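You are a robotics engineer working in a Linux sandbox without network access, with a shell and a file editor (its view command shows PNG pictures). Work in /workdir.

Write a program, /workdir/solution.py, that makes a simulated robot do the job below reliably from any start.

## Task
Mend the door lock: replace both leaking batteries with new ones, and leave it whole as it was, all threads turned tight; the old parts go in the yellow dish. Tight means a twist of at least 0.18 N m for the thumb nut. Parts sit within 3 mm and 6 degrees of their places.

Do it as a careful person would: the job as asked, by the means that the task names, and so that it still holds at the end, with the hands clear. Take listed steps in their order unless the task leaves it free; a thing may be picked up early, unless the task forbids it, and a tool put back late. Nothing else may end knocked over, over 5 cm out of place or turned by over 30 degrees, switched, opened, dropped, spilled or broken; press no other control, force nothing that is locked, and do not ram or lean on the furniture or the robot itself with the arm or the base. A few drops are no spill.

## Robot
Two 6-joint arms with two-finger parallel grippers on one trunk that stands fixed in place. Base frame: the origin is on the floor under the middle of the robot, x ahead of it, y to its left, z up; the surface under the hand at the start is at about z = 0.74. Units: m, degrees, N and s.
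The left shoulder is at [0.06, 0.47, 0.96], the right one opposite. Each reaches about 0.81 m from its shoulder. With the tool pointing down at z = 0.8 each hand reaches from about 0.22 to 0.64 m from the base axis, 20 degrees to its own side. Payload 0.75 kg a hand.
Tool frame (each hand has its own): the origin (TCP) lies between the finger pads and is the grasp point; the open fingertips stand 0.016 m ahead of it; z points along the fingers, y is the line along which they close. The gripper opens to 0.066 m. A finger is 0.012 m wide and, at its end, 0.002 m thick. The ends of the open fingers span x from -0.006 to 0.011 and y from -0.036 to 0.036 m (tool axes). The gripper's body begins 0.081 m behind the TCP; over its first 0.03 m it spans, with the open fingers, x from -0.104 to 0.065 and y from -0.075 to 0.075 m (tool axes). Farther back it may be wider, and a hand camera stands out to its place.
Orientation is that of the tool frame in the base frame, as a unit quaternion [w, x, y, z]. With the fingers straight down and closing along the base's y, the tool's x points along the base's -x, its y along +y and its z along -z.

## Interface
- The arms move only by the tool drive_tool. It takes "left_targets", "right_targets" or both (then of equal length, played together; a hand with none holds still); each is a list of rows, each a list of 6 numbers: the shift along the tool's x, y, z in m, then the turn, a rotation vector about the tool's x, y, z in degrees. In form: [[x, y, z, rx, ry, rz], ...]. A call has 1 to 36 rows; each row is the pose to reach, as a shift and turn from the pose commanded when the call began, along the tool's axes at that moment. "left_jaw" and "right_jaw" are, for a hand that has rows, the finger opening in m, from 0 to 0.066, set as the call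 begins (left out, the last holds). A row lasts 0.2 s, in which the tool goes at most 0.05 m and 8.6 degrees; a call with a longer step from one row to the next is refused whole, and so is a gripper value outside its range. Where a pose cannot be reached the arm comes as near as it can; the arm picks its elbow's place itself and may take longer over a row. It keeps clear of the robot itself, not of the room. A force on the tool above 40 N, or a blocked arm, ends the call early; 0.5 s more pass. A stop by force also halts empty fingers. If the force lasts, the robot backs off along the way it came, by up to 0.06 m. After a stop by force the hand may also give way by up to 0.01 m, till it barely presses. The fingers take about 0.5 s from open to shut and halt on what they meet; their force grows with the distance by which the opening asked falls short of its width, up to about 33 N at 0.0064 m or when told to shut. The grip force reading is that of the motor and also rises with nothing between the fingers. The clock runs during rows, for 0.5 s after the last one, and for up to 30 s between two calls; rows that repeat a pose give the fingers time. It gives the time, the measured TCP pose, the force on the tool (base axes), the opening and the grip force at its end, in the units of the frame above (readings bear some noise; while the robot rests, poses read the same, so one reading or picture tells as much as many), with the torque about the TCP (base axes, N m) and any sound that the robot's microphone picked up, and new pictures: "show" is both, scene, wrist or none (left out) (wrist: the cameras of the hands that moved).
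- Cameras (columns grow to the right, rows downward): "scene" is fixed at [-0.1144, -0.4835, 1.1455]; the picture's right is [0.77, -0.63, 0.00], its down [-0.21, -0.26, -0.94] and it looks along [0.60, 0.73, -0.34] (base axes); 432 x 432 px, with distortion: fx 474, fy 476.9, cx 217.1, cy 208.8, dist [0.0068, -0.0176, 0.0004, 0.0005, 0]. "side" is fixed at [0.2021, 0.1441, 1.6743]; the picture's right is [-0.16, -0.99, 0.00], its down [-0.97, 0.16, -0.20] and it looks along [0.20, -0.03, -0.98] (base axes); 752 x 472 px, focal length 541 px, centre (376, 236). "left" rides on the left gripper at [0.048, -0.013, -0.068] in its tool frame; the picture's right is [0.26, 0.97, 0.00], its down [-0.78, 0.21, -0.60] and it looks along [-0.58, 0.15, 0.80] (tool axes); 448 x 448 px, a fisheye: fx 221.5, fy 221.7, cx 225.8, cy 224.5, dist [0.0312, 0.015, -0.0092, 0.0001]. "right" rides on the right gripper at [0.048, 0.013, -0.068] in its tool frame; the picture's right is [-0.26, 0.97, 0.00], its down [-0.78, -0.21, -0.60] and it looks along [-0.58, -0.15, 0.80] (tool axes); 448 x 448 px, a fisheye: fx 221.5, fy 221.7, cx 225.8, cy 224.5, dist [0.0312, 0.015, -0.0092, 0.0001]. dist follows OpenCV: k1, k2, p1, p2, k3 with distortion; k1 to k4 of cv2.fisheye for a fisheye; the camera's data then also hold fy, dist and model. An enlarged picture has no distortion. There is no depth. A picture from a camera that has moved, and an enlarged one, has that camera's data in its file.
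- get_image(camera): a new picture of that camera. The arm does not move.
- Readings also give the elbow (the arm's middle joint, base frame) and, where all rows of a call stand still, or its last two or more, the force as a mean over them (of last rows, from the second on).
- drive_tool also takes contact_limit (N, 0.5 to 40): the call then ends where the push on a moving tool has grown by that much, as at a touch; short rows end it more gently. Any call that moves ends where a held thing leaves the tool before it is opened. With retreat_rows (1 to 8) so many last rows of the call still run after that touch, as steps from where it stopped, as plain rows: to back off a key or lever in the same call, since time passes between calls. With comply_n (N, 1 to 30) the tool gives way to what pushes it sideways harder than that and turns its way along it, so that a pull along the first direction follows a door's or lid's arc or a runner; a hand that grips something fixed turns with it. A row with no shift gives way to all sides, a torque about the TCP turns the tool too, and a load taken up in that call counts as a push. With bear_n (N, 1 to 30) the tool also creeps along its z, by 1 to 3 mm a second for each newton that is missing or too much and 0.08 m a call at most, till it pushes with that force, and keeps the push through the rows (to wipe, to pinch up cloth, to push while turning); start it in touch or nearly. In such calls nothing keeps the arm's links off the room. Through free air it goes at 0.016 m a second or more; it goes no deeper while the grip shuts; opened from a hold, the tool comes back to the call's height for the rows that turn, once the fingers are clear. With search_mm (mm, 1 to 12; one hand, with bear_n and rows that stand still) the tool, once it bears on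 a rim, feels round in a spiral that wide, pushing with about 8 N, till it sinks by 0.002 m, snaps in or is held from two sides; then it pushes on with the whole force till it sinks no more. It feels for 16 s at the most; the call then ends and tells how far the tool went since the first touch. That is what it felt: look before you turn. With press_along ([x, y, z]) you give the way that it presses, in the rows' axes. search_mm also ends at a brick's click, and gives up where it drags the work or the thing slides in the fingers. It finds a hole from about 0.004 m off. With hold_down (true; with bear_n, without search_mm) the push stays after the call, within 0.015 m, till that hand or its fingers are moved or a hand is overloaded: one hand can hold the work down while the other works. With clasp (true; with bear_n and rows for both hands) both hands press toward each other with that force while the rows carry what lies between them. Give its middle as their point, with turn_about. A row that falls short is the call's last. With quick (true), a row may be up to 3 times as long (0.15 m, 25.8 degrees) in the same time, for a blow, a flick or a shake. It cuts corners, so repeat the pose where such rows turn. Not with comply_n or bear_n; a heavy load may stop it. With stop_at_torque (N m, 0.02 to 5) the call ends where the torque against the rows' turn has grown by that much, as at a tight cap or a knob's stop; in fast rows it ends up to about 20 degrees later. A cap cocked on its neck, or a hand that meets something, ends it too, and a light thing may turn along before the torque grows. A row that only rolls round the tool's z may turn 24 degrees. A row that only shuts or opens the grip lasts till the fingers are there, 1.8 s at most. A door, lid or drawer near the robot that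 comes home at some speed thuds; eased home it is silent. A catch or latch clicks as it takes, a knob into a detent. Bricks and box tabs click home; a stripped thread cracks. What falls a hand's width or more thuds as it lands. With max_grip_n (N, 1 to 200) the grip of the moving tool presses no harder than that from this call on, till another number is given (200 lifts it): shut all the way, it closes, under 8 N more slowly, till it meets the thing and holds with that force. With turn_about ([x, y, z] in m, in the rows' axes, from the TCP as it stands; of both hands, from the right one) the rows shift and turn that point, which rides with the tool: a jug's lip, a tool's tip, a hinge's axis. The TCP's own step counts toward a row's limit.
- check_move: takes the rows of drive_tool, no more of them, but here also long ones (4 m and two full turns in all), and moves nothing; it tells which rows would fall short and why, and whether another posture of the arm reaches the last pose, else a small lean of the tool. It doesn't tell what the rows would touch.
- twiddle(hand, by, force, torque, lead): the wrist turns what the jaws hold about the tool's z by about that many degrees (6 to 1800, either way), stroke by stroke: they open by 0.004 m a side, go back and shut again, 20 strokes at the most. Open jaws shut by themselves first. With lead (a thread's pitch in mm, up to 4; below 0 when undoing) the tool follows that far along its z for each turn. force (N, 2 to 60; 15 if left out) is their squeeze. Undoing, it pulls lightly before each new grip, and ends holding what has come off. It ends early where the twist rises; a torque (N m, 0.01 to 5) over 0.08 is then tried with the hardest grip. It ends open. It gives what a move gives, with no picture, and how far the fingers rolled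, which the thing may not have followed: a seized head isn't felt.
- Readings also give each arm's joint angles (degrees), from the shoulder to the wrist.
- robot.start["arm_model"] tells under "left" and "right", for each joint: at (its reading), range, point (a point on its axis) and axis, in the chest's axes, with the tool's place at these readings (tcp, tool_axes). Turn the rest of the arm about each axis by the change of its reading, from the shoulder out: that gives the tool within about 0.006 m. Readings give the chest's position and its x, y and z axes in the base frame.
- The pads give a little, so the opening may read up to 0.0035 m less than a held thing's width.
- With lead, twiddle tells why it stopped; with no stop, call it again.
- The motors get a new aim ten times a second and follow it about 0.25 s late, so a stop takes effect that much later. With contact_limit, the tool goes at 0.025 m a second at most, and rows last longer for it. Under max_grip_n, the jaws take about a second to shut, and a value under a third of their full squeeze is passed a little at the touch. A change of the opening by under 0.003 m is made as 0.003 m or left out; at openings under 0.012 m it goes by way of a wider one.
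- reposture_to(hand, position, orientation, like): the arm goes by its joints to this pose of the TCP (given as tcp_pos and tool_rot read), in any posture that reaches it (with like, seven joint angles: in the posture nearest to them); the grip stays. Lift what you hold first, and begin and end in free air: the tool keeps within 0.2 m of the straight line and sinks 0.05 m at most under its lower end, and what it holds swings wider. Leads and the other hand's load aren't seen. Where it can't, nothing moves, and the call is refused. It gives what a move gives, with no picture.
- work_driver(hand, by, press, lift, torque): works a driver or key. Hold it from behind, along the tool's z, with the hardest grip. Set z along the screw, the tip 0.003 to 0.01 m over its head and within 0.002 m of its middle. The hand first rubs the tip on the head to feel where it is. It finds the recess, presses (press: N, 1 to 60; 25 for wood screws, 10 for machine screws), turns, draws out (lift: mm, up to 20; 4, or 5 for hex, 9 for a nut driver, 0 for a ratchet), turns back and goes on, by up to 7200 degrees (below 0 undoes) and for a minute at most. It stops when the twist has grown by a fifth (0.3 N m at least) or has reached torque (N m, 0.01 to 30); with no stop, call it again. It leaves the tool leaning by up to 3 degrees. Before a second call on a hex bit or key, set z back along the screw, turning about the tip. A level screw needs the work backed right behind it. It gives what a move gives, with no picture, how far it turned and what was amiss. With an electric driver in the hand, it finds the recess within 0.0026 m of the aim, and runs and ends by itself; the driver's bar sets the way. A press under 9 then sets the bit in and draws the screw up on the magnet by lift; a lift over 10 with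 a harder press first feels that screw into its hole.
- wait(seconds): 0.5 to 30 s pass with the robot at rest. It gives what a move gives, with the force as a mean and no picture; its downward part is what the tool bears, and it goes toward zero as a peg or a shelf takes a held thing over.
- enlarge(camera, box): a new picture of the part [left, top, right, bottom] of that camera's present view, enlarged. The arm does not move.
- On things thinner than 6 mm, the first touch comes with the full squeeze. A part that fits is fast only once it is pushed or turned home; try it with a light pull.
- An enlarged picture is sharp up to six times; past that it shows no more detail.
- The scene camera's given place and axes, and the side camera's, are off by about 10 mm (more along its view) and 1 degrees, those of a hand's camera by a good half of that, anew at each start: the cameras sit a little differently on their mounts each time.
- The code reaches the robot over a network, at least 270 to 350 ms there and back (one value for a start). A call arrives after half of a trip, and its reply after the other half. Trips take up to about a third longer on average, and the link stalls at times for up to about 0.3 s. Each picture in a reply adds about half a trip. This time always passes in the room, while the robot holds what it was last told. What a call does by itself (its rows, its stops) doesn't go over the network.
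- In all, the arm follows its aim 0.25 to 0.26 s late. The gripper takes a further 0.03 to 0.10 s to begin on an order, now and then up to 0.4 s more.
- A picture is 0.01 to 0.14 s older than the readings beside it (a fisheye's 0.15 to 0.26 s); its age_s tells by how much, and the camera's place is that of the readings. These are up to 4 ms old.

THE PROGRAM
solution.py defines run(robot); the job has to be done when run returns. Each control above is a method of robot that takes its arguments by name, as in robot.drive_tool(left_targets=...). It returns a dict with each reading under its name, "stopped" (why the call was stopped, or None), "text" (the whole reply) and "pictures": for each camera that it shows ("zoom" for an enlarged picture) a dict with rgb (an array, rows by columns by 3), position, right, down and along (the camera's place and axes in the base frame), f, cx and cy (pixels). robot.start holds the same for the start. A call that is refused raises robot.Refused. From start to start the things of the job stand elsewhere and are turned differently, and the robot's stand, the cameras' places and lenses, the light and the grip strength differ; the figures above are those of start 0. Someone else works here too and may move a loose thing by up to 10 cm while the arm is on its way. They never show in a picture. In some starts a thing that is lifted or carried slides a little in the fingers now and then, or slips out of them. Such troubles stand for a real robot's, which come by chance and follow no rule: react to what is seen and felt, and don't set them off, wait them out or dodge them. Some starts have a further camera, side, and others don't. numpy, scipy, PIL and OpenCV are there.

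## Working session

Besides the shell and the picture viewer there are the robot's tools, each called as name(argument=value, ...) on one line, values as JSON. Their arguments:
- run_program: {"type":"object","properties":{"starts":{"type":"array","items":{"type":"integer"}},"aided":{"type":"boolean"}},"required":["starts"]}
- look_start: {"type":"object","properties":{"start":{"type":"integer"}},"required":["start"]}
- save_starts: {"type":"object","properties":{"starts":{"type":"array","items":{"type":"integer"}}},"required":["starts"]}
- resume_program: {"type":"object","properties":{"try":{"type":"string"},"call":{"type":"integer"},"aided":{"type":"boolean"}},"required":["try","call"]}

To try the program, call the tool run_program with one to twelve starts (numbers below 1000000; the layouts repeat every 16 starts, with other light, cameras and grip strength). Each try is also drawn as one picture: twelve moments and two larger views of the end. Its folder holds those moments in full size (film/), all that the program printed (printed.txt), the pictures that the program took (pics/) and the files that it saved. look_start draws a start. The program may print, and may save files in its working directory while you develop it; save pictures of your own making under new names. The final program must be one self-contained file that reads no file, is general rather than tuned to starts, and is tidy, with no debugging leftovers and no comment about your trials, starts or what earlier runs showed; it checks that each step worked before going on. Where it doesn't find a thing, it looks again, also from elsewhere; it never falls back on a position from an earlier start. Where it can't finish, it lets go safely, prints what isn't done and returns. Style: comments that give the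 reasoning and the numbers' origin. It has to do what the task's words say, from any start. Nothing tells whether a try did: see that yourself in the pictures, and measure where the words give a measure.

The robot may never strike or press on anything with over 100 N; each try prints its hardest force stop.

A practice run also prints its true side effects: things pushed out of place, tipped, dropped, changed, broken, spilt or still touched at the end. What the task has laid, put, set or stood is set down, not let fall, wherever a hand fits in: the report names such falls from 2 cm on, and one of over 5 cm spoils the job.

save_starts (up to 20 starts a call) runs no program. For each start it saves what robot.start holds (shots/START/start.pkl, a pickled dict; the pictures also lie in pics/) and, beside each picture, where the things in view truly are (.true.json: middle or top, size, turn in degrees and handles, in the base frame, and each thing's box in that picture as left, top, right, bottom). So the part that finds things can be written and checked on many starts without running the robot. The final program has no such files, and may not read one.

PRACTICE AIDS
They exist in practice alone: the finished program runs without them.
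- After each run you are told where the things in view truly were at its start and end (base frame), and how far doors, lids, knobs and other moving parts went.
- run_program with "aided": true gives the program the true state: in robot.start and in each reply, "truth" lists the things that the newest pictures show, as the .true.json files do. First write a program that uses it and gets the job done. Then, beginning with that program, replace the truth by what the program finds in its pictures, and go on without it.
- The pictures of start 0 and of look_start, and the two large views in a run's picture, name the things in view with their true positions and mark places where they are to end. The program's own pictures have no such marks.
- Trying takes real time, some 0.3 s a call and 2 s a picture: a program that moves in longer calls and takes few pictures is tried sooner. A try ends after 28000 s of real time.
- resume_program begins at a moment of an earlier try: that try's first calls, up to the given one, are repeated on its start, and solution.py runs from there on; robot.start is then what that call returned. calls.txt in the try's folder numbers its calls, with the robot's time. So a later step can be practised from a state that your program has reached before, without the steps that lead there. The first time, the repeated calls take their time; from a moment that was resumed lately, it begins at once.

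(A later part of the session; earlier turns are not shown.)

```bash
cd /workdir; cat fin/c_things.py fin/d_scene.py
```

```text
# ---------------------------------------------------------------------------------------------------------------------
# The hand and the things of the job
# ---------------------------------------------------------------------------------------------------------------------

TIP = 0.016     # the fingertips stand this far ahead of the TCP
PAD = 3.2 * MM  # the middle of a finger's pad along the tool's x; at the tip it spans from -1.75 to 8.1 mm

# The bench's top, the floors of the tray on it and of the dish in the tray, and the top of the lock's plate.
BENCH_Z, TRAY_Z, DISH_Z, PLATE_Z = 0.74, 0.746, 0.75, 0.762

# The lock's frame lies on its plate under the middle of the cover, with x along the plate away from the door lever
# and y toward the plus marks. The two studs rise from pillars, and the two cells lie along y between them.
STUD_X, BAY_X = 0.05, 0.019
PILLAR_TOP, STUD_TOP, COVER_TOP, CELL_SEAT = 0.021, 0.043, 0.034, 0.011
PLATE_CENTRE, PLATE_HALF = np.array([-0.057, 0, -0.008]), np.array([0.135, 0.034, 0.008])
CELL_RADIUS, NUT_RADIUS = 8.22 * MM, 12.6 * MM


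def fingers(width):
    """Both fingers in the tool frame. For each mm back from its tip a finger grows by 0.139 mm toward -x, 0.211 mm
    toward +x and 0.406 mm outward."""
    shape = Shape()
    for s in (-1, 1):
        front, back = np.array([8.13 * MM, s * width / 2, TIP]), np.array([-1.75 * MM, s * width / 2, TIP])
        outer = front + [0.23 * MM, s * 1.28 * MM, 0]
        shape.line(front, back, s * Y, -LIGHT, step=0.6 * MM)
        shape.line(back, back + 0.016 * np.array([-0.139, 0, -1]), X + s * Y, -LIGHT, step=1 * MM)
        shape.line(outer, outer + 0.022 * np.array([0.211, s * 0.406, -1]), -X - s * Y, -LIGHT, step=1 * MM)
        shape.wedge((front, Z), (front, -s * Y), (back, [-1, 0, 0.139]), (outer, [1, 0, 0.211]),
                    (outer, [0, s, 0.406]), (-0.08 * Z, -Z))
    return shape


def finger_points(width):
    """Points on the same wedges, to test for room. From 30 mm above the tips on, where the fingers are no plain
    wedges and the hand's tilt counts for more, they stand ever farther out."""
    d, u, v, s = np.meshgrid(np.r_[0:30:2.5, 30:71:8] * MM, np.linspace(0, 1, 5), (0, 0.5, 1), (-1, 1))
    spare = 0.25 * (d - 0.03).clip(0)
    points = np.stack([-1.75 * MM - 0.139 * d - spare + u * (10.15 * MM + 0.35 * d + 2 * spare),
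                       s * (width / 2 + v * (1.3 * MM + 0.406 * d + spare)), TIP - d], -1)
    return points[(u % 1 == 0) | (v % 1 == 0)]


# The undersides of the gripper's body and of its camera in the tool frame, and the robot's own stand.
BODY = np.vstack([block((0.0845, 0.075, 0), (-0.0195, 0, -0.081), 0.018),
                  block((0.017, 0.03, 0), (0.048, 0, -0.06), 0.018)])
STAND = Shape().box((0, 0, 0.415), (0.17, 0.8, 0.415))


def lock_shape():
    """The lock without its loose parts. The plate's edge has a 2 mm chamfer; its line runs along the middle of it."""
    shape = Shape().frame(-0.057 * X - 1.1 * MM * Z, 0.136, 0.035, 0.013, LIGHT, 0.7, step=3 * MM, slack=1 * MM)
    shape.box(PLATE_CENTRE, PLATE_HALF)
    shape.post(-0.15, 0, 0, 0.048, 0.014).box((-0.15, 0.048, 0.042), (0.011, 0.056, 0.006))  # the door lever
    for s in (-1, 1):
        plus = np.array([s * 32.5, 20.5, 0]) * MM  # the red mark beside a bay
        for along in (X, -X, Y, -Y):
            for across in (np.cross(along, Z), np.cross(Z, along)):
                shape.line(plus + (1.6 * along + across) * MM, plus + (4.5 * along + across) * MM, -across, RED)
        shape.post(s * STUD_X, 0, 0, PILLAR_TOP, 5.9 * MM, -LIGHT)
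        shape.post(s * STUD_X, 0, PILLAR_TOP, STUD_TOP - 1.5 * MM, 2.5 * MM, ANY)
        shape.ring((s * STUD_X, 0, STUD_TOP), 1.45 * MM)  # the stud's tapered tip
        shape.box((s * BAY_X, 0, 1.2 * MM), (6.4 * MM, 0.017, 1.2 * MM), -LIGHT)  # the bay's bed
        for end in (-1, 1):
            shape.box((s * BAY_X, end * 0.0192, 0.009), (0.006, 0.002, 0.009))  # its contacts
            for side in (-1, 1):
                clip = s * BAY_X + side * 10.4 * MM, end * 0.012, 6.5 * MM
                shape.box(clip, (1.3 * MM, 2.8 * MM, 6.5 * MM), -LIGHT)
    return shape


def cell_shape(sleeve):
    """A cell along x, with the red band of its plus end toward +x. A stained sleeve (ANY) may be as warm in colour
    as the band, so there the outline runs the whole length and the band's border is an edge of its own."""
    stained, band, end = not sleeve.any(), 7.4 * MM, 14.6 * MM
    upright = Shape().post(0, 0, -16.2 * MM, end if stained else band, CELL_RADIUS, sleeve, 2)
    upright.post(0, 0, band, end, CELL_RADIUS, RED, 2)
    if stained:
        upright.ring(band * Z, CELL_RADIUS, RED, 2).rows[-1][:, INWARD] = Z
    return Shape().add(upright, pose(rot([0, 90, 0])))


def nut_shape():
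    """The top's rim, with slack for its flutes, and the hole."""
    shape = Shape().post(0, 0, -7 * MM, 6.3 * MM, NUT_RADIUS)
    return shape.ring(6.4 * MM * Z, NUT_RADIUS, WARM, 1.5, 0.35 * MM).ring(6.6 * MM * Z, 3 * MM, -WARM, 1, 0.25 * MM)


def cover_shape():
    """Black on a dark tray shows its outline poorly, so the two holes weigh more."""
    shape = Shape().frame(0.017 * Z, 0.066, 0.029, 1.5 * MM).box((0, 0, 0), (0.066, 0.029, 0.017))
    for s in (1, -1):
        shape.ring((s * STUD_X, 0, 0.017), 3.5 * MM, -LIGHT, 3.5)
    return shape


def strap_shape():
    shape = Shape().box((0, 0, 0), (0.058, 0.008, 4.5 * MM), ORANGE)
    for s in (1, -1):
        shape.ring((s * STUD_X, 0, 4.5 * MM), 3.6 * MM, -LIGHT, 0.5)
    return shape


def rest_shape():
    """The white rest that fresh cells may lie on: a foot, and a block round its cradles."""
    shape = Shape().box(-4.5 * MM * Z, (0.04, 0.024, 3 * MM), LIGHT)
    return shape.box(3 * MM * Z, (0.033, 0.015, 4.5 * MM))


def leaflet_shape():
    """The leaflet leans back from its foot along x at the far side of the tray; all behind it is kept out of."""
    return Shape().wedge((0 * Z, [0, -1, 0.73]), (0.215 * X, X), (-0.215 * X, -X), (0.2 * Y, Y), (0 * Z, -Z))


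# half: the half sizes, the last one being the origin's height when the thing lies on a floor
# yaws: the range of headings that look different from above
# face, patches: the height over the origin, and the rectangles, of the colours that it is found by
# bite: how far below its middle the fingertips go in a grip
# crisp: the part of its edges that stands out at best
Kind = namedtuple("Kind", "name shape half yaws face patches bite crisp", defaults=(None,) * 5 + (1.0,))
Patch = namedtuple("Patch", "colour x y half_x half_y")

LOCK = Kind("lock", lock_shape(), (0.07, 0.034, PLATE_Z - TRAY_Z), (0, 180), 0.048,
            [Patch("yellow", x, 0, 0.011, 0.011) for x in (-STUD_X, STUD_X)])
NUT = Kind("thumb nut", nut_shape(), (NUT_RADIUS, NUT_RADIUS, 0.007), (0, 1), 0.003,
           [Patch("yellow", 0, 0, 0.012, 0.012)], 5 * MM)
COVER = Kind("cover", cover_shape(), (0.066, 0.029, 0.017), (0, 180), 0.005,
             [Patch("dark", 0, 0, 0.068, 0.031)], 2 * MM, 0.75)
STRAP = Kind("strap", strap_shape(), (0.058, 0.008, 4.5 * MM), (0, 180), 0.002,
             [Patch("orange", 0, 0, 0.058, 0.008)], 3.3 * MM)
FRESH = Kind("fresh cell", cell_shape(BLUE), (0.017, CELL_RADIUS, CELL_RADIUS), (0, 360), 0,
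             [Patch("blue", -0.004, 0, 0.012, 0.008), Patch("red", 0.011, 0, 0.003, 0.007)], 6 * MM)
LEAKING = Kind("leaking cell", cell_shape(ANY), FRESH.half, (0, 360), 0,
               [Patch("brown", -0.004, 0, 0.012, 0.008), Patch("red", 0.011, 0, 0.003, 0.007)], 6 * MM)
REST = Kind("cell rest", rest_shape(), (0.04, 0.024, 7.5 * MM), (0, 180), -0.002, [Patch("white", 0, 0, 0.04, 0.024)])
LEAFLET = Kind("leaflet", leaflet_shape(), (0.21, 0, 0), (-120, -60), 0, [Patch("white", 0, 0.01, 0.21, 0.01)])
CELLS = FRESH, LEAKING


def basin_kind(name, half, wall, tone, colour, face):
    return Kind(name, Shape().basin(half, wall, tone), half, (0, 180), face, [Patch(colour, 0, 0, *half[:2])])


DISH = basin_kind("yellow dish", (0.06, 0.045, 0.0125), 3 * MM, WARM, "yellow", 0.005)
TRAY = basin_kind("tray", (0.29, 0.15, 0.007), 6 * MM, GREY, "not green", 0.007)
TUB = basin_kind("green tub", (0.06, 0.04, 0.01), 3 * MM, -LIGHT, "deep green", 0.005)


def hull(kind):
    """Points on the outside of a loose part."""
    turns = range(0, 360, 30)
    if kind in CELLS:
        return np.vstack([block((0.016, 0, 0), CELL_RADIUS * Z, 0.012) @ rot([a, 0, 0]).T for a in turns])
    if kind is NUT:
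        return np.vstack([block((0, 0, kind.half[2]), NUT_RADIUS * X) @ rot([0, 0, a]).T for a in turns])
    return block(kind.half, step=0.012)


# ---------------------------------------------------------------------------------------------------------------------
# Finding things by their colours
# ---------------------------------------------------------------------------------------------------------------------

BENCH_LOW, BENCH_HIGH = np.array([0.17, -0.46]), np.array([0.72, 0.60])  # all of the bench that the arms reach


def colour_mask(rgb, seen, colour):
    """Hues go by ratios of the channels, so the light's strength drops out, with limits wide enough for a colour
    cast. White and dark go by the brightness of the pale green bench in the same picture."""
    r, g, b = np.moveaxis(rgb + 5.0, -1, 0)
    light = r + g + b
    green = (g * g > 1.16 * r * b) & (r < 1.15 * g)
    bench = np.median(light[green & seen]) if (green & seen).any() else light.max()
    grey = ~green & (b > 0.7 * r) & (b < 1.3 * r)
    return {"blue": (b > 1.6 * r) & (b > 1.2 * g),
            "red": (r > 1.65 * g) & (b > 0.65 * g),
            "orange": (r > 1.55 * g) & (b < 0.65 * g),
            "yellow": (r > 1.1 * g) & (r < 1.6 * g) & (b < 0.55 * g),
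            "brown": (r > 1.1 * g) & (r < 1.65 * g) & (b > 0.42 * g) & (b < 0.85 * g),
            "deep green": (g > 1.25 * r) & (g > 1.25 * b),
            "not green": ~green,
            "white": grey & (light > bench),
            "dark": grey & (light < 0.47 * bench)}[colour]


def colour_search(shots, kind, floor, least):
    """The places where a thing of this kind may lie on a floor of this height, the likeliest first.

    The pictures are laid onto the level of its coloured face, where its patches have their true sizes. A patch scores
    the part of it that has its colour, less the part of a border round it that has it too."""
    size = min(min(p.half_x, p.half_y) for p in kind.patches)
    step, border = np.clip(size / 8, 2 * MM, 4 * MM), np.clip(size / 4, 5 * MM, 0.02)
    xs, ys = (np.arange(a, b, step) for a, b in zip(BENCH_LOW, BENCH_HIGH))
    points = np.stack(np.broadcast_arrays(xs[:, None], ys, floor + kind.half[2] + kind.face), -1)
    looks = [shot.colours(points) for shot in shots]
    times = sum(seen for _, seen in looks)
    maps = {p.colour: np.dstack([sum(colour_mask(rgb, seen, p.colour) & seen for rgb, seen in looks) / times.clip(1),
                                 times.clip(0, 1)]).astype(np.float32) for p in kind.patches}
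    lead = kind.patches[0]
    anchors = points[cv2.blur(maps[lead.colour][..., 0], (5, 5)) > 0.3]  # where the first patch's middle may be
    anchors = anchors[np.random.default_rng(0).permutation(len(anchors))[:3000]]
    if not len(anchors):
        return []

    def share(turn, colour, x, y, half_x, half_y, least_seen):
        u, v = np.meshgrid(*(np.linspace(-0.9, 0.9, int(np.clip(h / step, 3, 10))) * h for h in (half_x, half_y)))
        grid = apply(turn, np.c_[u.ravel() + x - lead.x, v.ravel() + y - lead.y, 0 * u.ravel()])
        cells = ((anchors[:, None, :2] + grid[:, :2] - BENCH_LOW) / step)[..., ::-1].astype(np.float32)
        hit, seen = cv2.remap(maps[colour], cells, None, cv2.INTER_LINEAR).mean(1).T
        return hit / np.maximum(seen, least_seen)

    def score(turn):
        fits = []
        for colour, x, y, a, b in kind.patches:
            sides = [(x, y - b - border, a, border / 2), (x, y + b + border, a, border / 2),
                     (x - a - border, y, border / 2, b), (x + a + border, y, border / 2, b)]
            # The leaflet's patch is the strip along its foot, which has a border only in front.
            spill = np.array([share(turn, colour, *side, 0.3) for side in sides[:1 if kind is LEAFLET else 4]])
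            fits.append(share(turn, colour, x, y, a, b, 0.7) - (spill.max(0) + spill.mean(0)) / 2)
        return (np.min(fits, axis=0) + np.mean(fits, axis=0)) / 2

    # From one heading to the next, the thing's ends move by less than the border.
    turns = [spin(yaw) for yaw in np.arange(*kind.yaws, np.degrees(border / max(kind.half)) * 0.8)]
    scores = np.array([score(turn) for turn in turns])
    best, way, places = scores.max(0), scores.argmax(0), []
    while best.max() > least:
        i = best.argmax()
        places.append(shift(*anchors[i]) @ turns[way[i]] @ shift(-lead.x, -lead.y, -kind.face))
        best[norm(anchors - anchors[i], axis=1) < 1.6 * max(kind.half)] = 0
    return places


# ---------------------------------------------------------------------------------------------------------------------
# What is known of the scene
# ---------------------------------------------------------------------------------------------------------------------

def spread(xy, z, tilt, yaw):
    """The standard deviations of a place, given in mm and degrees."""
    return np.array([xy * MM, xy * MM, z * MM, tilt, tilt, yaw])


class Thing:
    """A thing, and its place (None while unknown) in the frame of its holder: an Arm, another Thing, or the base."""

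    def __init__(self, kind):
        self.kind, self.place, self.holder = kind, None, None

    @property
    def known(self):
        return self.place is not None and (not isinstance(self.holder, Thing) or self.holder.known)

    @property
    def world(self):
        if isinstance(self.holder, Arm):
            return self.holder.tool @ self.place
        return self.place if self.holder is None else self.holder.world @ self.place

    @property
    def centre(self):
        return self.world[:3, 3]

    def covers(self, point):
        return self.known and (np.abs(apply(inv(self.world), point)[:2]) < self.kind.half[:2]).all()

    def extent(self, margin):
        return apply(self.world, block(np.array(self.kind.half) + margin))


class Shot:
    """A hand camera's picture with the readings that it was taken at, so that it gains from later calibration."""

    def __init__(self, arm, view):
        self.arm, self.view, self.q, self.width = arm, view, arm.q, arm.width

    def colours(self, points):
        """The colours at points of the base frame, and which of them are well seen: not behind the fingers, and from
        over 37 degrees above the level, as at a flatter slant tall things smear over their neighbours."""
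        mount = self.arm.mount
        camera = self.arm.tool_at(self.q) @ mount
        P = apply(inv(camera), points)
        hidden = fingers(self.width).hides(apply(mount, P).reshape(-1, 3), mount[:3, 3], 2 * MM).reshape(P.shape[:-1])
        steep = unit(camera[:3, 3] - points)[..., 2] > 0.6
        return self.view.sample(self.view.project(P)), self.view.shows(P) & steep & ~hidden


class Scene:
    """One Kalman filter over each arm's joint offsets and camera mount (12 numbers) and each thing's place (6).

    The fixed cameras are left out: they are a centimetre off, and not always both there."""

    def __init__(self, robot):
        self.robot = robot
        self.arms = Arm(robot, "left"), Arm(robot, "right")
        self.slots, self.P, self.last_look = {}, np.zeros((0, 0)), {}
        self.missing = []  # things that have to be looked for before the work goes on
        for arm in self.arms:
            # The hands lie 2 to 6 degrees but only millimetres off, which puts most of it in the wrist. A hand's
            # camera sits a good half of 10 mm and of 1 degree off.
            self.reset(arm, np.r_[1.0, 1.0, 1.0, 2.5, 2.5, 2.5, spread(6, 6, 0.5, 0.5)])

    @property
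    def things(self):
        return [key for key in self.slots if isinstance(key, Thing) and key.known]

    def reset(self, key, doubt):
        """Forget all about an arm or a thing but its value, which has this doubt."""
        if key not in self.slots:
            self.slots[key] = len(self.P) + np.arange(len(doubt))
            self.P = block_diag(self.P, np.eye(len(doubt)))
        self.P[self.slots[key]] = self.P[:, self.slots[key]] = 0
        self.loosen(key, doubt)

    def loosen(self, key, doubt):
        """Add doubt; that of a thing is given along its holder's axes."""
        i, root = self.slots[key][:len(doubt)], np.diag(doubt)
        if isinstance(key, Thing):
            root = np.kron(np.eye(2), key.place[:3, :3].T) @ root
        self.P[np.ix_(i, i)] += root @ root.T

    def put(self, thing, place, doubt, holder=None):
        thing.place, thing.holder = place, holder
        self.reset(thing, doubt)

    @staticmethod
    def relative(arm, thing, x):
        """The thing's place in the camera's frame, after changes x of joint offsets, mount and place."""
        base = np.eye(4) if thing.holder is arm else inv(arm.tool_at(arm.q + x[:6])) @ thing.world @ inv(thing.place)
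        return inv(nudge(arm.mount, x[6:12])) @ base @ nudge(thing.place, x[12:])

    def shapes(self, arm, thing):
        """The thing's shape with the parts on it, and in the camera's frame all else that may hide it. Of the parts,
        only the nuts lend their edges, as only they are centred by their studs."""
        own, others = Shape().add(thing.kind.shape), Shape()
        if thing.kind.name != "fingers":
            others.add(fingers(arm.width), inv(arm.mount), False)
        for other in self.things:
            if other.holder is thing:
                own.add(other.kind.shape, other.place, other.kind is NUT and other not in self.missing)
            elif other is not thing:
                others.add(other.kind.shape, inv(arm.camera) @ other.world, False)
        return own, others

    def match(self, shot, thing):
        """Fit the thing within what the filter expects. Gives the fit, its surprise, the surprise's expected
        covariance, and the gain that turns a surprise into changes of the state."""
        arm = shot.arm
        guess = self.relative(arm, thing, np.zeros(18))
        H = np.array([gap(guess, self.relative(arm, thing, 1e-5 * e)) / 1e-5 for e in np.eye(18)]).T
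        i = np.r_[self.slots[arm], self.slots[thing]]
        # What no state explains: the readings' rounding, which does not enter for a thing in the hand.
        scatter = spread(0.03, 0.03, 0.03, 0.03) if thing.holder is arm else spread(0.15, 0.3, 0.15, 0.07)
        S = H @ self.P[np.ix_(i, i)] @ H.T + np.diag(scatter ** 2)
        found = search(shot.view, *self.shapes(arm, thing), guess, S)
        found = found._replace(share=found.share / thing.kind.crisp)
        return found, gap(guess, found.place), S, self.P[:, i] @ H.T @ inv(S)

    def measure(self, shot, thing, least=0.5):
        """Take in a fit of the thing, if it has this share and lies within eight deviations. Tells whether it did."""
        found, surprise, S, gain = self.match(shot, thing)
        if found.share < least or surprise @ np.linalg.solve(S, surprise) > 60:
            return False
        # The fit has already weighed the picture against S, so its surprise is taken over whole.
        x = gain @ surprise
        self.P -= gain @ (S - inv(inv(S) + found.information)) @ gain.T
        self.P = (self.P + self.P.T) / 2
        for key, i in self.slots.items():
            if isinstance(key, Arm):
                key.offsets, key.mount = key.offsets + x[i[:6]], nudge(key.mount, x[i[6:]])
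            elif key.place is not None:
                key.place = nudge(key.place, x[i])
        return True

    def track(self, shot, thing, doubts, least=0.5):
        """Measure a thing that may have moved, with the smallest of these doubts that finds it."""
        known = self.P.copy()
        for doubt in doubts:
            self.loosen(thing, doubt)
            if self.measure(shot, thing, least):
                return True
        self.P = known
        return False

    def probe(self, shot, thing, doubt):
        """The fit and its surprise under more doubt, without taking them in: the way to check a step."""
        known = self.P.copy()
        self.loosen(thing, doubt)
        found, surprise, *_ = self.match(shot, thing)
        self.P = known
        return found, surprise

    def identify(self, shot, thing, places, doubt, holder=None, least=0.5):
        """Put the thing at the one of these places where it fits best; if it fits at none, it is unknown."""
        def share(place):
            self.put(thing, place, doubt, holder)
            return self.match(shot, thing)[0].share

        self.put(thing, max(places, key=share) if len(places) > 1 else places[0], doubt, holder)
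        if not self.measure(shot, thing, least):
            thing.place = None
        return thing.place is not None

    def picture(self, arm, points=None):
        """A picture from the arm's camera, enlarged round these points if any are given."""
        # The arm's errors change with its posture, so they grow doubtful with the way since the last look.
        moved = norm(arm.q[:3] - self.last_look.get(arm, arm.q)[:3])
        self.loosen(arm, np.array([1, 1, 1, 3, 3, 3]) * (0.005 + 0.002 * moved))
        self.last_look[arm] = arm.q
        if points is None:
            return Shot(arm, View(self.robot.get_image(camera=arm.side)["pictures"][arm.side]))
        lens = View(self.robot.start["pictures"][arm.side])
        pixels = lens.project(apply(inv(arm.camera), points))
        # A box of under 80 px would be enlarged past the sharp six times, and one of over 270 px gains too little.
        half = np.clip(np.ptp(pixels, axis=0).max() / 2, 40, 135)
        middle = np.clip((pixels.min(0) + pixels.max(0)) / 2, half, lens.size - 1 - half)
        box = [int(v) for v in np.r_[middle - half, middle + half]]
        return Shot(arm, View(self.robot.enlarge(camera=arm.side, box=box)["pictures"]["zoom"]))

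    def find_mount(self, arm):
        """Place the camera against the fingertips; two known openings give it the scale."""
        for opening in (0.05, 0.02):
            arm.jaws(opening)
            tips = Thing(Kind("fingers", fingers(arm.width)))
            shot = self.picture(arm, apply(arm.tool, block((0.017, opening / 2 + 0.02, 0), (PAD, 0, TIP))))
            seen = self.identify(shot, tips, [np.eye(4)], spread(0.05, 0.05, 0.05, 0.05), arm, 0.7)
            tips.place = None
            if not seen:
                return False
        return True
```

```bash
cd /workdir; cat fin/e_hands.py
```

```text
# ---------------------------------------------------------------------------------------------------------------------
# Taking, carrying and setting down
# ---------------------------------------------------------------------------------------------------------------------

# A grip from above is turned about the vertical from closing across the thing, pitched about the closing line, and
# (round a cell only) slanted about the thing's own axis. The last two reach into corners and to the far side.
Grip = namedtuple("Grip", "arm turn pitch slant", defaults=(0, 0, 0))
Spot = namedtuple("Spot", "point yaw lean")

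OPEN = 0.066
HOVER = 0.045                # from this far back the camera sees a thing between the fingers, which still clear it
WIDE, NARROW = 0.011, 0.003  # how much wider than a thing the fingers go down round it, and for the last millimetres

# How a load may slide between two looks: along the pads and round the closing line, hardly across them.
SLIDE = np.array([1.2 * MM, 0.15 * MM, 1.0 * MM, 0.4, 3.0, 0.4])
# How a thing may move on its floor between two looks: left alone, nudged, or pushed.
DRIFTS = np.array([spread(0.4, 0.05, 0.03, 0.3), spread(4, 0.3, 0.2, 4), spread(12, 0.5, 0.3, 10)])


def grip_width(kind, grip):
    return 2 * kind.half[0 if grip.turn % 180 else 1]


def opening_round(width, spare=WIDE):
    return min(OPEN, width + spare)


class Hands(Scene):
    """Moves among the known things. Grips and spots are chosen by cost, where 1 is about as bad as 10 degrees of
    lean, or as a millimetre too little room at the fingertips."""

    def __init__(self, robot):
        super().__init__(robot)
        self.lock, self.tray, self.dish = Thing(LOCK), Thing(TRAY), Thing(DISH)
        self.failed_grips = []

    def load(self, arm):
        return next((thing for thing in self.things if thing.holder is arm), None)

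    def other(self, arm):
        return self.arms[arm is self.arms[0]]

    def obstacles(self, but=None):
        shape = Shape().add(STAND)
        for thing in self.things:
            if thing is not but and not isinstance(thing.holder, Arm):
                shape.add(thing.kind.shape, thing.world, False)
        return Obstacles(shape)

    def floor(self, point):
        for basin, height in ((self.dish, DISH_Z), (self.tray, TRAY_Z)):
            if basin.covers(point):
                return height
        return BENCH_Z

    @staticmethod
    def crowding(arm, obstacles, T, opening):
        """The cost of working at T. The fingertips want 3 mm of room; the body, which a few degrees of tilt move
        farther, 12 mm; and the joints 6 degrees to their limits."""
        body = apply(T, BODY)
        body = min(obstacles.clearance(body).min(), body[:, 2].min() - TRAY_Z) / MM
        leeway = arm.leeway(T) if body > 2 else 0
        if leeway < 2 or not arm.reaches(T @ shift(z=-HOVER)):
            return np.inf
        tips = obstacles.clearance(apply(T, finger_points(opening))).min() / MM
        return max(0, 3 - tips) + 6 * (tips < 0.3) + 0.4 * max(0, 12 - body) + max(0, 6 - leeway)

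    def travel(self, arm, T, jaw=None):
        """Go to T, rising over all that is in the way. A load is carried low, so that it has not far to fall."""
        load, obstacles = self.load(arm), self.obstacles()
        jaw, margin = (None, 0.012) if load else (jaw, 0.025)
        points = np.vstack([finger_points(max(arm.width, jaw or 0))[::3], BODY])
        if load:
            points = np.vstack([points, apply(load.place, hull(load.kind))])

        def lift_at(q):
            here = apply(arm.tool_at(q), points)
            for lift in np.arange(0, 0.12, 0.005):
                if min(obstacles.clearance(here + lift * Z).min(), here[:, 2].min() + lift - TRAY_Z) >= margin:
                    return lift
            return 0.12

        path = [arm.q] + arm.line(T, 0.025)
        lifts = maximum_filter1d([0.0] + [lift_at(q) for q in path[1:-1]] + [0.0], 3)  # rise early and sink late
        raised = [arm.chain.solve(shift(z=lift) @ arm.chain.forward(q)[0], q) for q, lift in zip(path, lifts)]
        self.check(arm, arm.follow([q for q in raised if q is not None] + path[-1:], jaw))

    def stow(self, arm):
        """Bring a hand high up before its own shoulder, out of the other's way."""
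        T = shift(0.30, arm.shoulder[1], 1.0) @ DOWN
        if norm(arm.tool[:3, 3] - T[:3, 3]) > 0.03:
            self.travel(arm, T)

    def lose(self, thing):
        self.put(thing, thing.world, spread(20, 20, 20, 20))
        self.missing.append(thing)

    def check(self, arm, arrived=True):
        """Make sure that the arm has arrived and still has its load; the thinnest part is 16 mm wide."""
        load = self.load(arm)
        if load and (arm.width < 6 * MM or "left the tool" in (arm.reply["stopped"] or "")):
            self.lose(load)
            raise Setback("the %s slipped out of the fingers" % load.kind.name)
        if not arrived:
            raise Setback("the %s arm was %s" % (arm.side, arm.reply["stopped"]))

    def go(self, arm, T, step=0.01):
        self.check(arm, arm.move(T, step))

    def lifts(self, arm):
        """Whether the load comes up. The soft arm gives 2.5 N for each mm that it is held back, so 14 mm pull with
        35 N at most. Friction alone may swallow such a lift, hence three tries."""
        start = arm.tool
        for _ in range(3):
            self.go(arm, shift(z=0.014) @ start, 0.003)
            if arm.tool[2, 3] - start[2, 3] > 7 * MM:
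                return True
        return False

    def see(self, shot, thing):
        if not self.track(shot, thing, DRIFTS * (0.3 if thing.holder else 1)):
            self.missing.append(thing)
            raise Setback("the %s is not where it was" % thing.kind.name)

    def see_load(self, arm):
        """Measure how the load sits in the fingers. Tells whether it was seen."""
        load = self.load(arm)
        self.check(arm)
        shot = self.picture(arm, load.extent(0.012))
        # Along the line of sight a fit is weak and errs the same way each time, so looks taken in one after another
        # would walk the load off its place. It is left where it is unless the picture objects by three deviations.
        found, surprise = self.probe(shot, load, SLIDE)
        if found.share > 0.7 and surprise @ found.information @ surprise < 9:
            return True
        seen = self.track(shot, load, (SLIDE, 4 * SLIDE), 0.55)
        if load.kind in CELLS:
            load.place = level(load.place, -Z)
        return seen

    def grip_pose(self, kind, place, grip, spare=WIDE):
        """The tool's pose for a grip, and by how much the floor keeps its fingers from the full bite. A thing is
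        taken on the middle of the pads; a nut on the tool's axis, which it is turned about."""
        centre, body = place[:3, 3], level(place) if kind in CELLS else place
        closing = body[:3, :3] @ rot([grip.slant, 0, 0]) @ rot([0, 0, grip.turn]) @ Y
        down = unit(closing[2] * closing - Z)
        T = pose(np.c_[np.cross(closing, down), closing, down] @ rot([0, grip.pitch, 0]), centre)
        T = T @ shift(0 if kind is NUT else -PAD, 0, kind.bite - TIP)
        tips = apply(T, finger_points(opening_round(grip_width(kind, grip), spare)))
        floor = min(self.floor(centre), centre[2] - kind.half[2]) - 0.7 * MM  # the tips may brush it
        short = max(0, floor - tips[:, 2].min()) / -T[2, 2]
        return T @ shift(z=-short), short

    def choose_grip(self, thing, detour):
        """The best grip of either arm. detour(arm, held) is what it costs later to hold the thing so in that hand."""
        kind, obstacles, mounted = thing.kind, self.obstacles(thing), thing.holder is self.lock
        loose_cell = kind in CELLS and not mounted
        turns = range(0, 360, 30) if kind is NUT else (0, 90, 180, 270) if loose_cell else (0, 180)
        pitches, slants = [0] if mounted else range(-45, 46, 5), range(-40, 41, 5) if loose_cell else [0]

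        def possible(grip):
            """A cell taken by its ends cannot be slanted. An upright hand reaches 0.62 m, and lean adds to it."""
            reach = 0.62 + 0.0035 * np.hypot(grip.pitch, grip.slant)
            return not (grip.slant and grip.turn % 180) and grip.arm.distance(thing.centre) < reach

        def cost(grip):
            """Plain grips come first, and one that has failed makes way for another."""
            return (abs(grip.pitch) / 10 + abs(grip.slant) / 12 + 2 * (loose_cell and grip.turn % 180 > 0)
                    + 3 * self.failed_grips.count((thing, grip.arm, grip.turn % 180)))

        def surcharge(grip):
            T, short = self.grip_pose(kind, thing.world, grip)[0], self.grip_pose(kind, thing.world, grip, NARROW)[1]
            if short > kind.bite - 1.2 * MM:  # the tips have to get past the middle, or a round thing squirts out
                return np.inf
            crowding = self.crowding(grip.arm, obstacles, T, opening_round(grip_width(kind, grip)))
            if crowding == np.inf:
                return crowding
            wrist = abs(grip.arm.joints_for(T)[5])
            return crowding + 0.8 * short / MM + wrist / 400 + detour(grip.arm, inv(T) @ thing.world)

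        grips = filter(possible, map(Grip._make, product(self.arms, turns, pitches, slants)))
        best = cheapest([(cost(grip), grip) for grip in grips], surcharge)
        if best is None:
            raise Trouble("the %s lies where no hand can take it" % kind.name)
        return best

    def fail_grip(self, thing, grip, words):
        self.failed_grips.append((thing, grip.arm, grip.turn % 180))
        raise Setback(words % thing.kind.name)

    def reach_for(self, thing, grip):
        """From the hover, line up just over the thing and bring the open fingers down round it."""
        arm, width = grip.arm, grip_width(thing.kind, grip)
        T, deeper = (self.grip_pose(thing.kind, thing.world, grip, spare)[0] for spare in (WIDE, NARROW))
        arm.move(T @ shift(z=-0.02), 0.012, jaw=opening_round(width))
        arm.settle(T @ shift(z=-0.02), 0.7 * MM)
        if not arm.lower(T):
            self.fail_grip(thing, grip, "the fingers did not get round the %s")
        if T[2, 3] - deeper[2, 3] > 1 * MM:
            # The lower finger of a slanted hand meets the floor early; nearly shut, it lets the hand go deeper.
            arm.jaws(opening_round(width, NARROW))
            arm.lower(deeper)
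        elif thing.holder is self.lock and thing.kind in CELLS:
            arm.settle(T, 0.6 * MM)  # a clipped cell cannot come to the fingers, so off centre they would drag the lock

    def shut_on(self, thing, grip):
        """Shut with the full force. The pads give, so the opening reads about a millimetre under the width."""
        grip.arm.jaws(0)
        if abs(grip.arm.width + 1 * MM - grip_width(thing.kind, grip)) > 3.5 * MM:
            self.fail_grip(thing, grip, "the fingers did not close on the %s")

    def hold(self, thing, grip):
        """Make the thing the hand's load. The pads have centred it and turned it square to themselves."""
        held = inv(grip.arm.tool) @ thing.world
        axis = held[:3, 2 if thing.kind is NUT else 0]
        square = axis * ([0, 1, 0] if thing.kind in CELLS and grip.turn % 180 else [1, 0, 1])
        held = pose(turn_onto(axis, square) @ held[:3, :3], held[:3, 3] * [1, 0, 1])
        self.put(thing, held if thing.kind is NUT else level(held, -Z), SLIDE / 2, grip.arm)

    def withdraw(self, arm):
        """Open just enough to be clear, and go back along the fingers."""
        arm.jaws(opening_round(arm.width + 1 * MM))
        self.go(arm, arm.tool @ shift(z=-HOVER), 0.012)

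    def resting_pose(self, arm, spot):
        """The tool's pose at which the load, or a finger that sticks out under it, touches the floor at the spot."""
        thing = self.load(arm)
        T = arm.lean(spot.point, spot.lean) @ shift(*spot.point) @ spin(spot.yaw) @ inv(thing.place)
        lowest = apply(T, np.vstack([apply(thing.place, hull(thing.kind)), finger_points(arm.width)]))[:, 2].min()
        return shift(z=self.floor(spot.point) - lowest) @ T

    def choose_spot(self, arm, points, costs, yaws, leans, room, taker=None, limit=np.inf):
        """The best spot for the arm's load among floor points with these costs, or None. The load needs this much
        room all round and likes twice as much; a taker is the arm that has to be able to pick it up there."""
        thing, obstacles = self.load(arm), self.obstacles()
        kind, now = thing.kind, heading(thing.world[:2, 0])
        outline = np.unique((hull(kind) * [1, 1, 0]).round(3), axis=0)
        outline = np.vstack([outline + 4 * MM * Z, outline + 0.058 * Z])  # on the floor, and level with the door lever
        usable = (obstacles.clearance(points + 4 * MM * Z) > room + kind.half[1]) & (arm.distance(points) < 0.7)

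        def surcharge(spot):
            place = shift(*spot.point) @ spin(spot.yaw)
            free = obstacles.clearance(apply(place, outline)).min()
            if free < room:
                return np.inf
            cost = self.crowding(arm, obstacles, self.resting_pose(arm, spot), opening_round(arm.width))
            if taker and cost < np.inf:
                grips = [self.grip_pose(kind, shift(z=kind.half[2]) @ place, Grip(taker, turn))[0] for turn in (0, 180)]
                opening = opening_round(2 * kind.half[1] + 6 * MM)  # a cell may roll a few millimetres
                cost += min(4, *(self.crowding(taker, obstacles, T, opening) for T in grips))
            return cost + 0.1 * max(0, 2 * room - free) / MM

        options = [(cost + abs(wrap(yaw - now)) / 180 + lean / 10, Spot(point, yaw, lean))
                   for point, cost in zip(points[usable], costs[usable]) for yaw in yaws for lean in leans]
        return cheapest(options, surcharge, limit)

    def set_down(self, arm, spot, basin=None):
        """Set the load down on the floor, let go and see where it has come to lie."""
        thing = self.load(arm)
        self.travel(arm, shift(z=0.035 if basin else 0.02) @ self.resting_pose(arm, spot))  # the dish is 21 mm deep
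        self.see_load(arm)
        if basin:
            before = basin.place
            self.see(self.picture(arm, basin.extent(0.01)), basin)
            spot = spot._replace(point=apply(basin.place @ inv(before), spot.point))
        T = self.resting_pose(arm, spot)
        self.go(arm, shift(z=0.012) @ T)
        arm.lower(shift(z=-0.5 * MM) @ T)
        self.check(arm)
        lying = shift(*thing.centre[:2], self.floor(spot.point) + thing.kind.half[2])
        self.put(thing, lying @ spin(heading(thing.world[:2, 0])), spread(2, 1, 0.5, 4))
        self.withdraw(arm)
        self.see(self.picture(arm, thing.extent(0.025)), thing)
```

```bash
cd /workdir; sed -n 1,300p fin/f_job.py
```

```text
# ---------------------------------------------------------------------------------------------------------------------
# The job
# ---------------------------------------------------------------------------------------------------------------------

# Where to look from: arm, TCP, lean. From this height the five views overlap and take in all the bench in reach.
OUTLOOKS = [(0, (0.36, 0.06, 1.0), 0), (0, (0.38, 0.28, 1.0), 0), (0, (0.50, 0.14, 1.0), 15),
            (1, (0.36, -0.14, 1.0), 0), (1, (0.50, -0.08, 1.0), 15)]

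STROKE = 160                  # a stroke runs between -160 and 160, short of the wrist's 180 degrees
RISE = MM * 2 * STROKE / 360  # what a nut rises in a stroke, at a pitch of 1 mm
THREAD = 5.3 * MM             # how far over its seat a nut leaves the thread

# Twists in N m. A nut that runs free reads under SNUG. The task asks for 0.18, and the wrist's friction makes the
# reading up to 0.08 too high, so TIGHT is asked of one reading, and STEADY of a mean of several.
SNUG, TIGHT, STEADY = 0.13, 0.27, 0.24

# How a part goes on, in heights over its seat.
# clear: where it passes over the studs
# entry: where it first meets them, or the clips
# rest: where it comes to lie (a nut on top of its thread)
# press: how far under that it is aimed, for 2.5 N a mm; a cell has to be pressed into its clips
# slack: how far over rest it still counts as home, within the task's 3 mm
# aside: for a part that hides the lock from the camera, the hand's shift (x, y toward the camera) that shows it
Way = namedtuple("Way", "clear entry rest press slack aside", defaults=(None,))
WAYS = {NUT.name: Way(0.009, 0.009, THREAD, 3 * MM, 1.7 * MM, (-0.02, 0)),
        COVER.name: Way(STUD_TOP, 0.012, 0, 3 * MM, 2 * MM, (0, -0.085)),
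        STRAP.name: Way(0.022, 0.022, 0, 3 * MM, 2 * MM),
        FRESH.name: Way(0.036, 0.018, 0, 7 * MM, 2.4 * MM)}


class Job(Hands):
    """The steps of the repair. Each begins from wherever its part is now, so after a setback it is simply run again."""

    def __init__(self, robot):
        super().__init__(robot)
        self.leaflet, self.rest, self.tub = Thing(LEAFLET), Thing(REST), Thing(TUB)
        self.cover, self.strap = Thing(COVER), Thing(STRAP)
        self.nuts, self.old, self.new = ([Thing(kind), Thing(kind)] for kind in (NUT, LEAKING, FRESH))
        self.started = None  # the nut that has been started on its thread
        self.seats = {self.cover: shift(z=COVER_TOP / 2), self.strap: shift(z=PILLAR_TOP + 4.5 * MM)}
        for side, nut, old, new in zip((1, -1), self.nuts, self.old, self.new):
            self.seats[nut] = shift(side * STUD_X, 0, COVER_TOP + 7 * MM)
            self.seats[old] = self.seats[new] = shift(-side * BAY_X, 0, CELL_SEAT) @ spin(90)  # red end to the plus

    def nearest_arm(self, thing):
        return min(self.arms, key=lambda arm: arm.distance(thing.centre))

    @property
    def worker(self):
        """The arm that works on the lock. The other one only fetches and takes away what this one cannot reach."""
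        return self.nearest_arm(self.lock)

    def seat(self, part, height=0.0):
        """Note the part as sitting on the lock, with the play in mm and degrees that its holes or clips leave it."""
        play = 0.1 if part.kind is NUT else 0.6
        self.put(part, shift(z=height) @ self.seats[part], spread(play, 0.2, 0.2, play), self.lock)

    def off_seat(self, part, place):
        """How a place lies from the part's seat: the distance sideways, and the height."""
        x, y, z = apply(inv(self.lock.place @ self.seats[part]), place[:3, 3])
        return np.hypot(x, y), z

    def height(self, part):
        return self.off_seat(part, part.world)[1]

    def over_lock(self, point):
        if not self.lock.known:
            return False
        return (np.abs(apply(inv(self.lock.place), point) - PLATE_CENTRE)[:2] < PLATE_HALF[:2] + 0.012).all()

    # Finding ---------------------------------------------------------------------------------------------------------

    def outlook(self, side, point, lean):
        arm, point = self.arms[side], np.array(point)
        self.stow(self.other(arm))
        self.travel(arm, arm.lean(point, lean) @ shift(*point) @ DOWN, OPEN)
        return self.picture(arm)

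    def taken(self, thing, point):
        """Whether the thing's twin is known to lie there. No two of them come within 14 mm, middle to middle."""
        twins = [other for other in self.things if other is not thing and other.kind.half == thing.kind.half]
        return any(norm(point - twin.centre) < 0.014 for twin in twins)

    def candidates(self, shots, thing, least, floor):
        """Where the thing's colours show, but not in the leaflet's drawings, nor at the lock's height beside it."""
        for place in colour_search(shots, thing.kind, floor, least):
            point = place[:3, 3]
            drawn = thing is not self.leaflet and self.leaflet.known and apply(inv(self.leaflet.place), point)[1] > 0.01
            if not drawn and not self.taken(thing, point) and (floor <= TRAY_Z or self.over_lock(point)):
                yield place

    def confirm(self, shot, thing, place):
        """Check a candidate by its edges. Colours give a place to about a centimetre, and a part that has fallen may
        lie askew on something. The leaflet is only to be kept clear of, so its colour is enough."""
        if thing is self.leaflet:
            self.put(thing, place, spread(10, 1, 0.1, 2))
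            return True
        if thing is self.lock:  # its two nuts do not tell which end is which
            return self.identify(shot, thing, [place, place @ spin(180)], spread(8, 0.7, 0.1, 3))
        if thing not in self.seats:
            return self.identify(shot, thing, [place], spread(10, 0.7, 0.1, 3 if thing is self.tray else 5))
        raised = place[2, 3] - thing.kind.half[2] > DISH_Z
        found = self.identify(shot, thing, [place], spread(8, 12 if raised else 4, 8, 12), least=0.6)
        if found and self.taken(thing, thing.centre):
            thing.place = None
        return thing.known

    def survey(self):
        """Calibrate both cameras and look over the bench. Seeing the same things from several postures also gives
        the joint offsets. What is not found is searched for again before the first part is touched."""
        for arm in self.arms:
            if not self.find_mount(arm):
                self.stow(arm)  # for another background
                raise Setback("the %s hand's camera does not show its fingers" % arm.side)
        for part in (*self.nuts, self.cover, self.strap, *self.old):
            self.seat(part)
        # The least score of each thing's colours: small things blur more, and so score less.
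        wanted = [(self.tray, 0.75), (self.leaflet, 0.7), (self.lock, 0.55), (self.dish, 0.7),
                  (self.rest, 0.75), (self.tub, 0.7), (self.new[0], 0.45), (self.new[1], 0.45)]
        shots = []
        for outlook in OUTLOOKS:
            shots.append(self.outlook(*outlook))
            for thing, least in wanted:
                if not thing.known:
                    self.discover(shots, thing, least)
                elif thing is not self.leaflet:
                    self.measure(shots[-1], thing)
        self.missing = [thing for thing in (self.tray, self.lock, self.dish, *self.new) if not thing.known]

    def discover(self, shots, thing, least):
        """Tray and leaflet are too large for one picture; any other thing has to lie wholly in the last one."""
        shot, large = shots[-1], thing in (self.tray, self.leaflet)
        floor = BENCH_Z if large or thing is self.tub else TRAY_Z
        for place in self.candidates(shots if large else [shot], thing, least, floor):
            in_view = large or shot.colours(block(thing.kind.half[0] * (X + Y), place[:3, 3]))[1].all()
            if in_view and self.confirm(shot, thing, place):
                return

    def outlooks_over(self, thing):
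        """Outlooks on a thing's last place: from above, then lower from either side."""
        arm = self.nearest_arm(thing)
        out = arm.outward(thing.centre)
        points = [thing.centre * [1, 1, 0] - back * out + aside * np.cross(Z, out) + height * Z
                  for back, aside, height in ((0.06, 0, 0.97), (0.03, 0.07, 0.92), (0.03, -0.07, 0.92))]
        return [(self.arms.index(arm), point, 15) for point in points
                if arm.reaches(arm.lean(point, 15) @ shift(*point) @ DOWN)]

    def find(self, thing):
        """Look for a thing that has been moved or dropped: round its last place, then over the whole bench."""
        last, near = (thing.world, self.outlooks_over(thing)) if thing.known else (None, [])
        thing.place = thing.holder = None
        for i, outlook in enumerate(near + OUTLOOKS):
            shot = self.outlook(*outlook)
            if (i < len(near) and self.found_on_seat(shot.arm, thing, last) or self.found_by_colour(shot, thing)
                    or i < len(near) and self.found_by_outline(shot, thing, last)):
                if thing in (self.cover, self.strap) and last is not None and thing.world[:3, 0] @ last[:3, 0] < 0:
                    thing.place = thing.place @ spin(180)  # both ends look alike, so the smaller turn is the likelier
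                return
        raise Trouble("the %s is nowhere to be seen" % thing.kind.name)

    def found_on_seat(self, arm, thing, last):
        """A part that was lost over its seat has most likely stayed there, perhaps some millimetres high."""
        if thing not in self.seats or not self.lock.known or self.off_seat(thing, last)[0] > 0.01:
            return False
        shot = self.picture(arm, self.lock.extent(0.015))
        self.track(shot, self.lock, DRIFTS)
        return self.identify(shot, thing, [self.seats[thing]], spread(0.5, 3, 1, 1), self.lock, 0.6)

    def found_by_colour(self, shot, thing):
        """A part may lie on the cover, on the plate or in the tray. Faint candidates too get a close look."""
        floors = ([PLATE_Z + COVER_TOP, PLATE_Z] if thing in self.seats else []) + [TRAY_Z]
        for floor in floors:
            for place in self.candidates([shot], thing, 0.3, floor):
                around = apply(place, block(np.array(thing.kind.half) + 0.03))
                if self.confirm(self.picture(shot.arm, around) if thing in self.seats else shot, thing, place):
                    return True
        return False

    def found_by_outline(self, shot, thing, last):
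        """The bare lock and the black cover have little colour. Their outlines are tried at the last place, and then
        on a grid that, with the doubt round each point, covers the 10 cm by which someone may move a thing."""
        if thing not in (self.lock, self.cover):
            return False
        lying = shift(*last[:2, 3], TRAY_Z + thing.kind.half[2]) @ spin(heading(last[:2, 0]))
        around = [shift(*step) @ lying for step in block((0.09, 0.09, 0), step=0.031)]
        doubt = spread(12, 0.7, 0.1, 10) if thing is self.lock else spread(12, 8, 6, 10)
        return (self.identify(shot, thing, [lying], doubt, least=0.75)
                or self.identify(shot, thing, around, doubt, least=0.6))

    def look_at_lock(self, arm):
        """The lock lies loose and creeps as it is worked on, so it is measured before every touch."""
        shot = self.picture(arm, self.lock.extent(0.015))
        self.see(shot, self.lock)
        return shot

    # Taking off ------------------------------------------------------------------------------------------------------

    def fetch(self, thing, detour):
        """Bring the open fingers round a thing and give the grip. A loose thing is seen twice on the way down, first
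        with its neighbours, whose known places correct the arm's offsets in this posture."""
        mounted = thing.holder is self.lock
        for back in ((HOVER,) if mounted else (0.08, HOVER)):
            grip = self.choose_grip(thing, detour)
            arm = grip.arm
            self.stow(self.other(arm))
            hover = self.grip_pose(thing.kind, thing.world, grip)[0] @ shift(z=-back)
            self.travel(arm, hover, OPEN if thing is self.cover else 0.05)
            if mounted:
                shot = self.look_at_lock(arm)
            else:
                shot = self.picture(arm, thing.extent(0.06 if back > HOVER else 0.02))
            for neighbour in (self.tray, self.rest, self.dish):
                if neighbour.known and back > HOVER:
                    self.track(shot, neighbour, DRIFTS[:2], 0.6)
            if not self.track(shot, thing, DRIFTS * (0.3 if mounted else 1)):
                self.missing.append(thing)
                self.fail_grip(thing, grip, "there is no sign of the %s")
        self.reach_for(thing, grip)
        return grip

    def regrip(self, nut, grip, wrist, along_pad=0.0):
        """Let go of a nut on its stud, roll the wrist back to this angle, see how high the nut is, and take it again.
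        The hand is centred anew each time, as off the axis a stroke would drag the lock round."""
        arm = grip.arm
        arm.jaws(opening_round(2 * NUT_RADIUS))
        arm.roll(wrist)
        shot = self.picture(arm, self.lock.extent(0.015))
        found = self.track(shot, self.lock, DRIFTS)
        self.loosen(nut, spread(0, 0.5, 0, 0))
        if not (found and self.track(shot, nut, 0.3 * DRIFTS)):
            self.missing += [self.lock, nut]
            raise Setback("the thumb nut is not to be seen on its stud")
        upright = turn_onto(arm.tool[:3, 2], -Z) @ arm.tool[:3, :3]
        arm.settle(pose(upright, self.grip_pose(NUT, nut.world, grip)[0][:3, 3]) @ shift(-along_pad), 0.8 * MM)
        self.shut_on(nut, grip)

    @staticmethod
    def turn(arm, wrist, **options):
        """Turn a gripped nut; a growing wrist angle undoes it. Tells whether it went all the way."""
        free = arm.roll(wrist, **options)
        if arm.width < NUT_RADIUS:
            raise Setback("the fingers have come off the thumb nut")
        return free

    def unscrew(self, nut, grip):
        """As many strokes as the thread needs and about one to spare, on which the nut only rides on its stud. A tight
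        nut is broken loose slowly. After that, a twist of 0.2 N m means that it has jammed, and is not forced."""
        arm = grip.arm
        for _ in range(max(2, int((THREAD - self.height(nut)) / RISE + 1.6))):
            self.regrip(nut, grip, -STROKE)
            if self.height(nut) < 0.5 * MM:
                self.turn(arm, 24 - STROKE, rate=3)
            self.turn(arm, STROKE, stop_at_torque=0.2)
            nut.place = shift(z=np.clip(THREAD - self.height(nut), 0, RISE)) @ nut.place

    def lever(self, cell):
        """Pulled straight up, a clipped cell would lift the lock. Tipped about one end, which holds the lock down, it
        leaves its clips a pair at a time. The end is the one that leans the hand toward its shoulder."""
        arm, body = cell.holder, level(cell.world)
        end = -np.sign(body[:3, 0] @ arm.outward(cell.centre))
        pivot, start = body @ shift(end * 0.015), arm.tool
        for degrees, lift in ((8, 3 * MM), (20, 4 * MM), (20, 8 * MM)):
            T = shift(z=lift) @ pivot @ pose(rot([0, end * degrees, 0])) @ inv(pivot) @ start
            self.check(arm, arm.move(T, 0.002, free=False))

    def comes_free(self, part):
        """Whether the part comes up and the lock stays behind. The cover hides the lock, but it only lies on it."""
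        arm = part.holder
        if not self.lifts(arm):
            return False
        if part is self.cover:
            return True
        self.go(arm, shift(z=0.008) @ arm.tool, 0.003)
        lock, moved = self.probe(self.picture(arm, self.lock.extent(0.015)), self.lock, spread(2, 2, 0.2, 1))
        return not lock.count or lock.share > 0.45 and moved[2] < 5 * MM

    def prefer_worker(self, arm, held):
        return 3 * (arm is not self.worker)

    def take_off(self, part):
        """Take a part off the lock and straight up, until it is clear of the studs."""
        grip = self.fetch(part, self.prefer_worker)
        arm = grip.arm
        if part.kind is NUT:
            self.unscrew(part, grip)
        else:
            self.shut_on(part, grip)
        height, start = self.height(part), arm.tool
        self.hold(part, grip)
        if part.kind in CELLS:
            self.lever(part)
        if not self.comes_free(part):
            self.go(arm, start, 0.003)
            self.seat(part, height)
            raise Setback("the %s has not come off" % part.kind.name)
        self.go(arm, shift(z=0.05 if part is self.cover else 0.04) @ start, 0.005)

    def pick(self, thing, detour):
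        """Get the thing into a hand, wherever it is. Tells whether it is seen there."""
        if thing.holder is self.lock:
```

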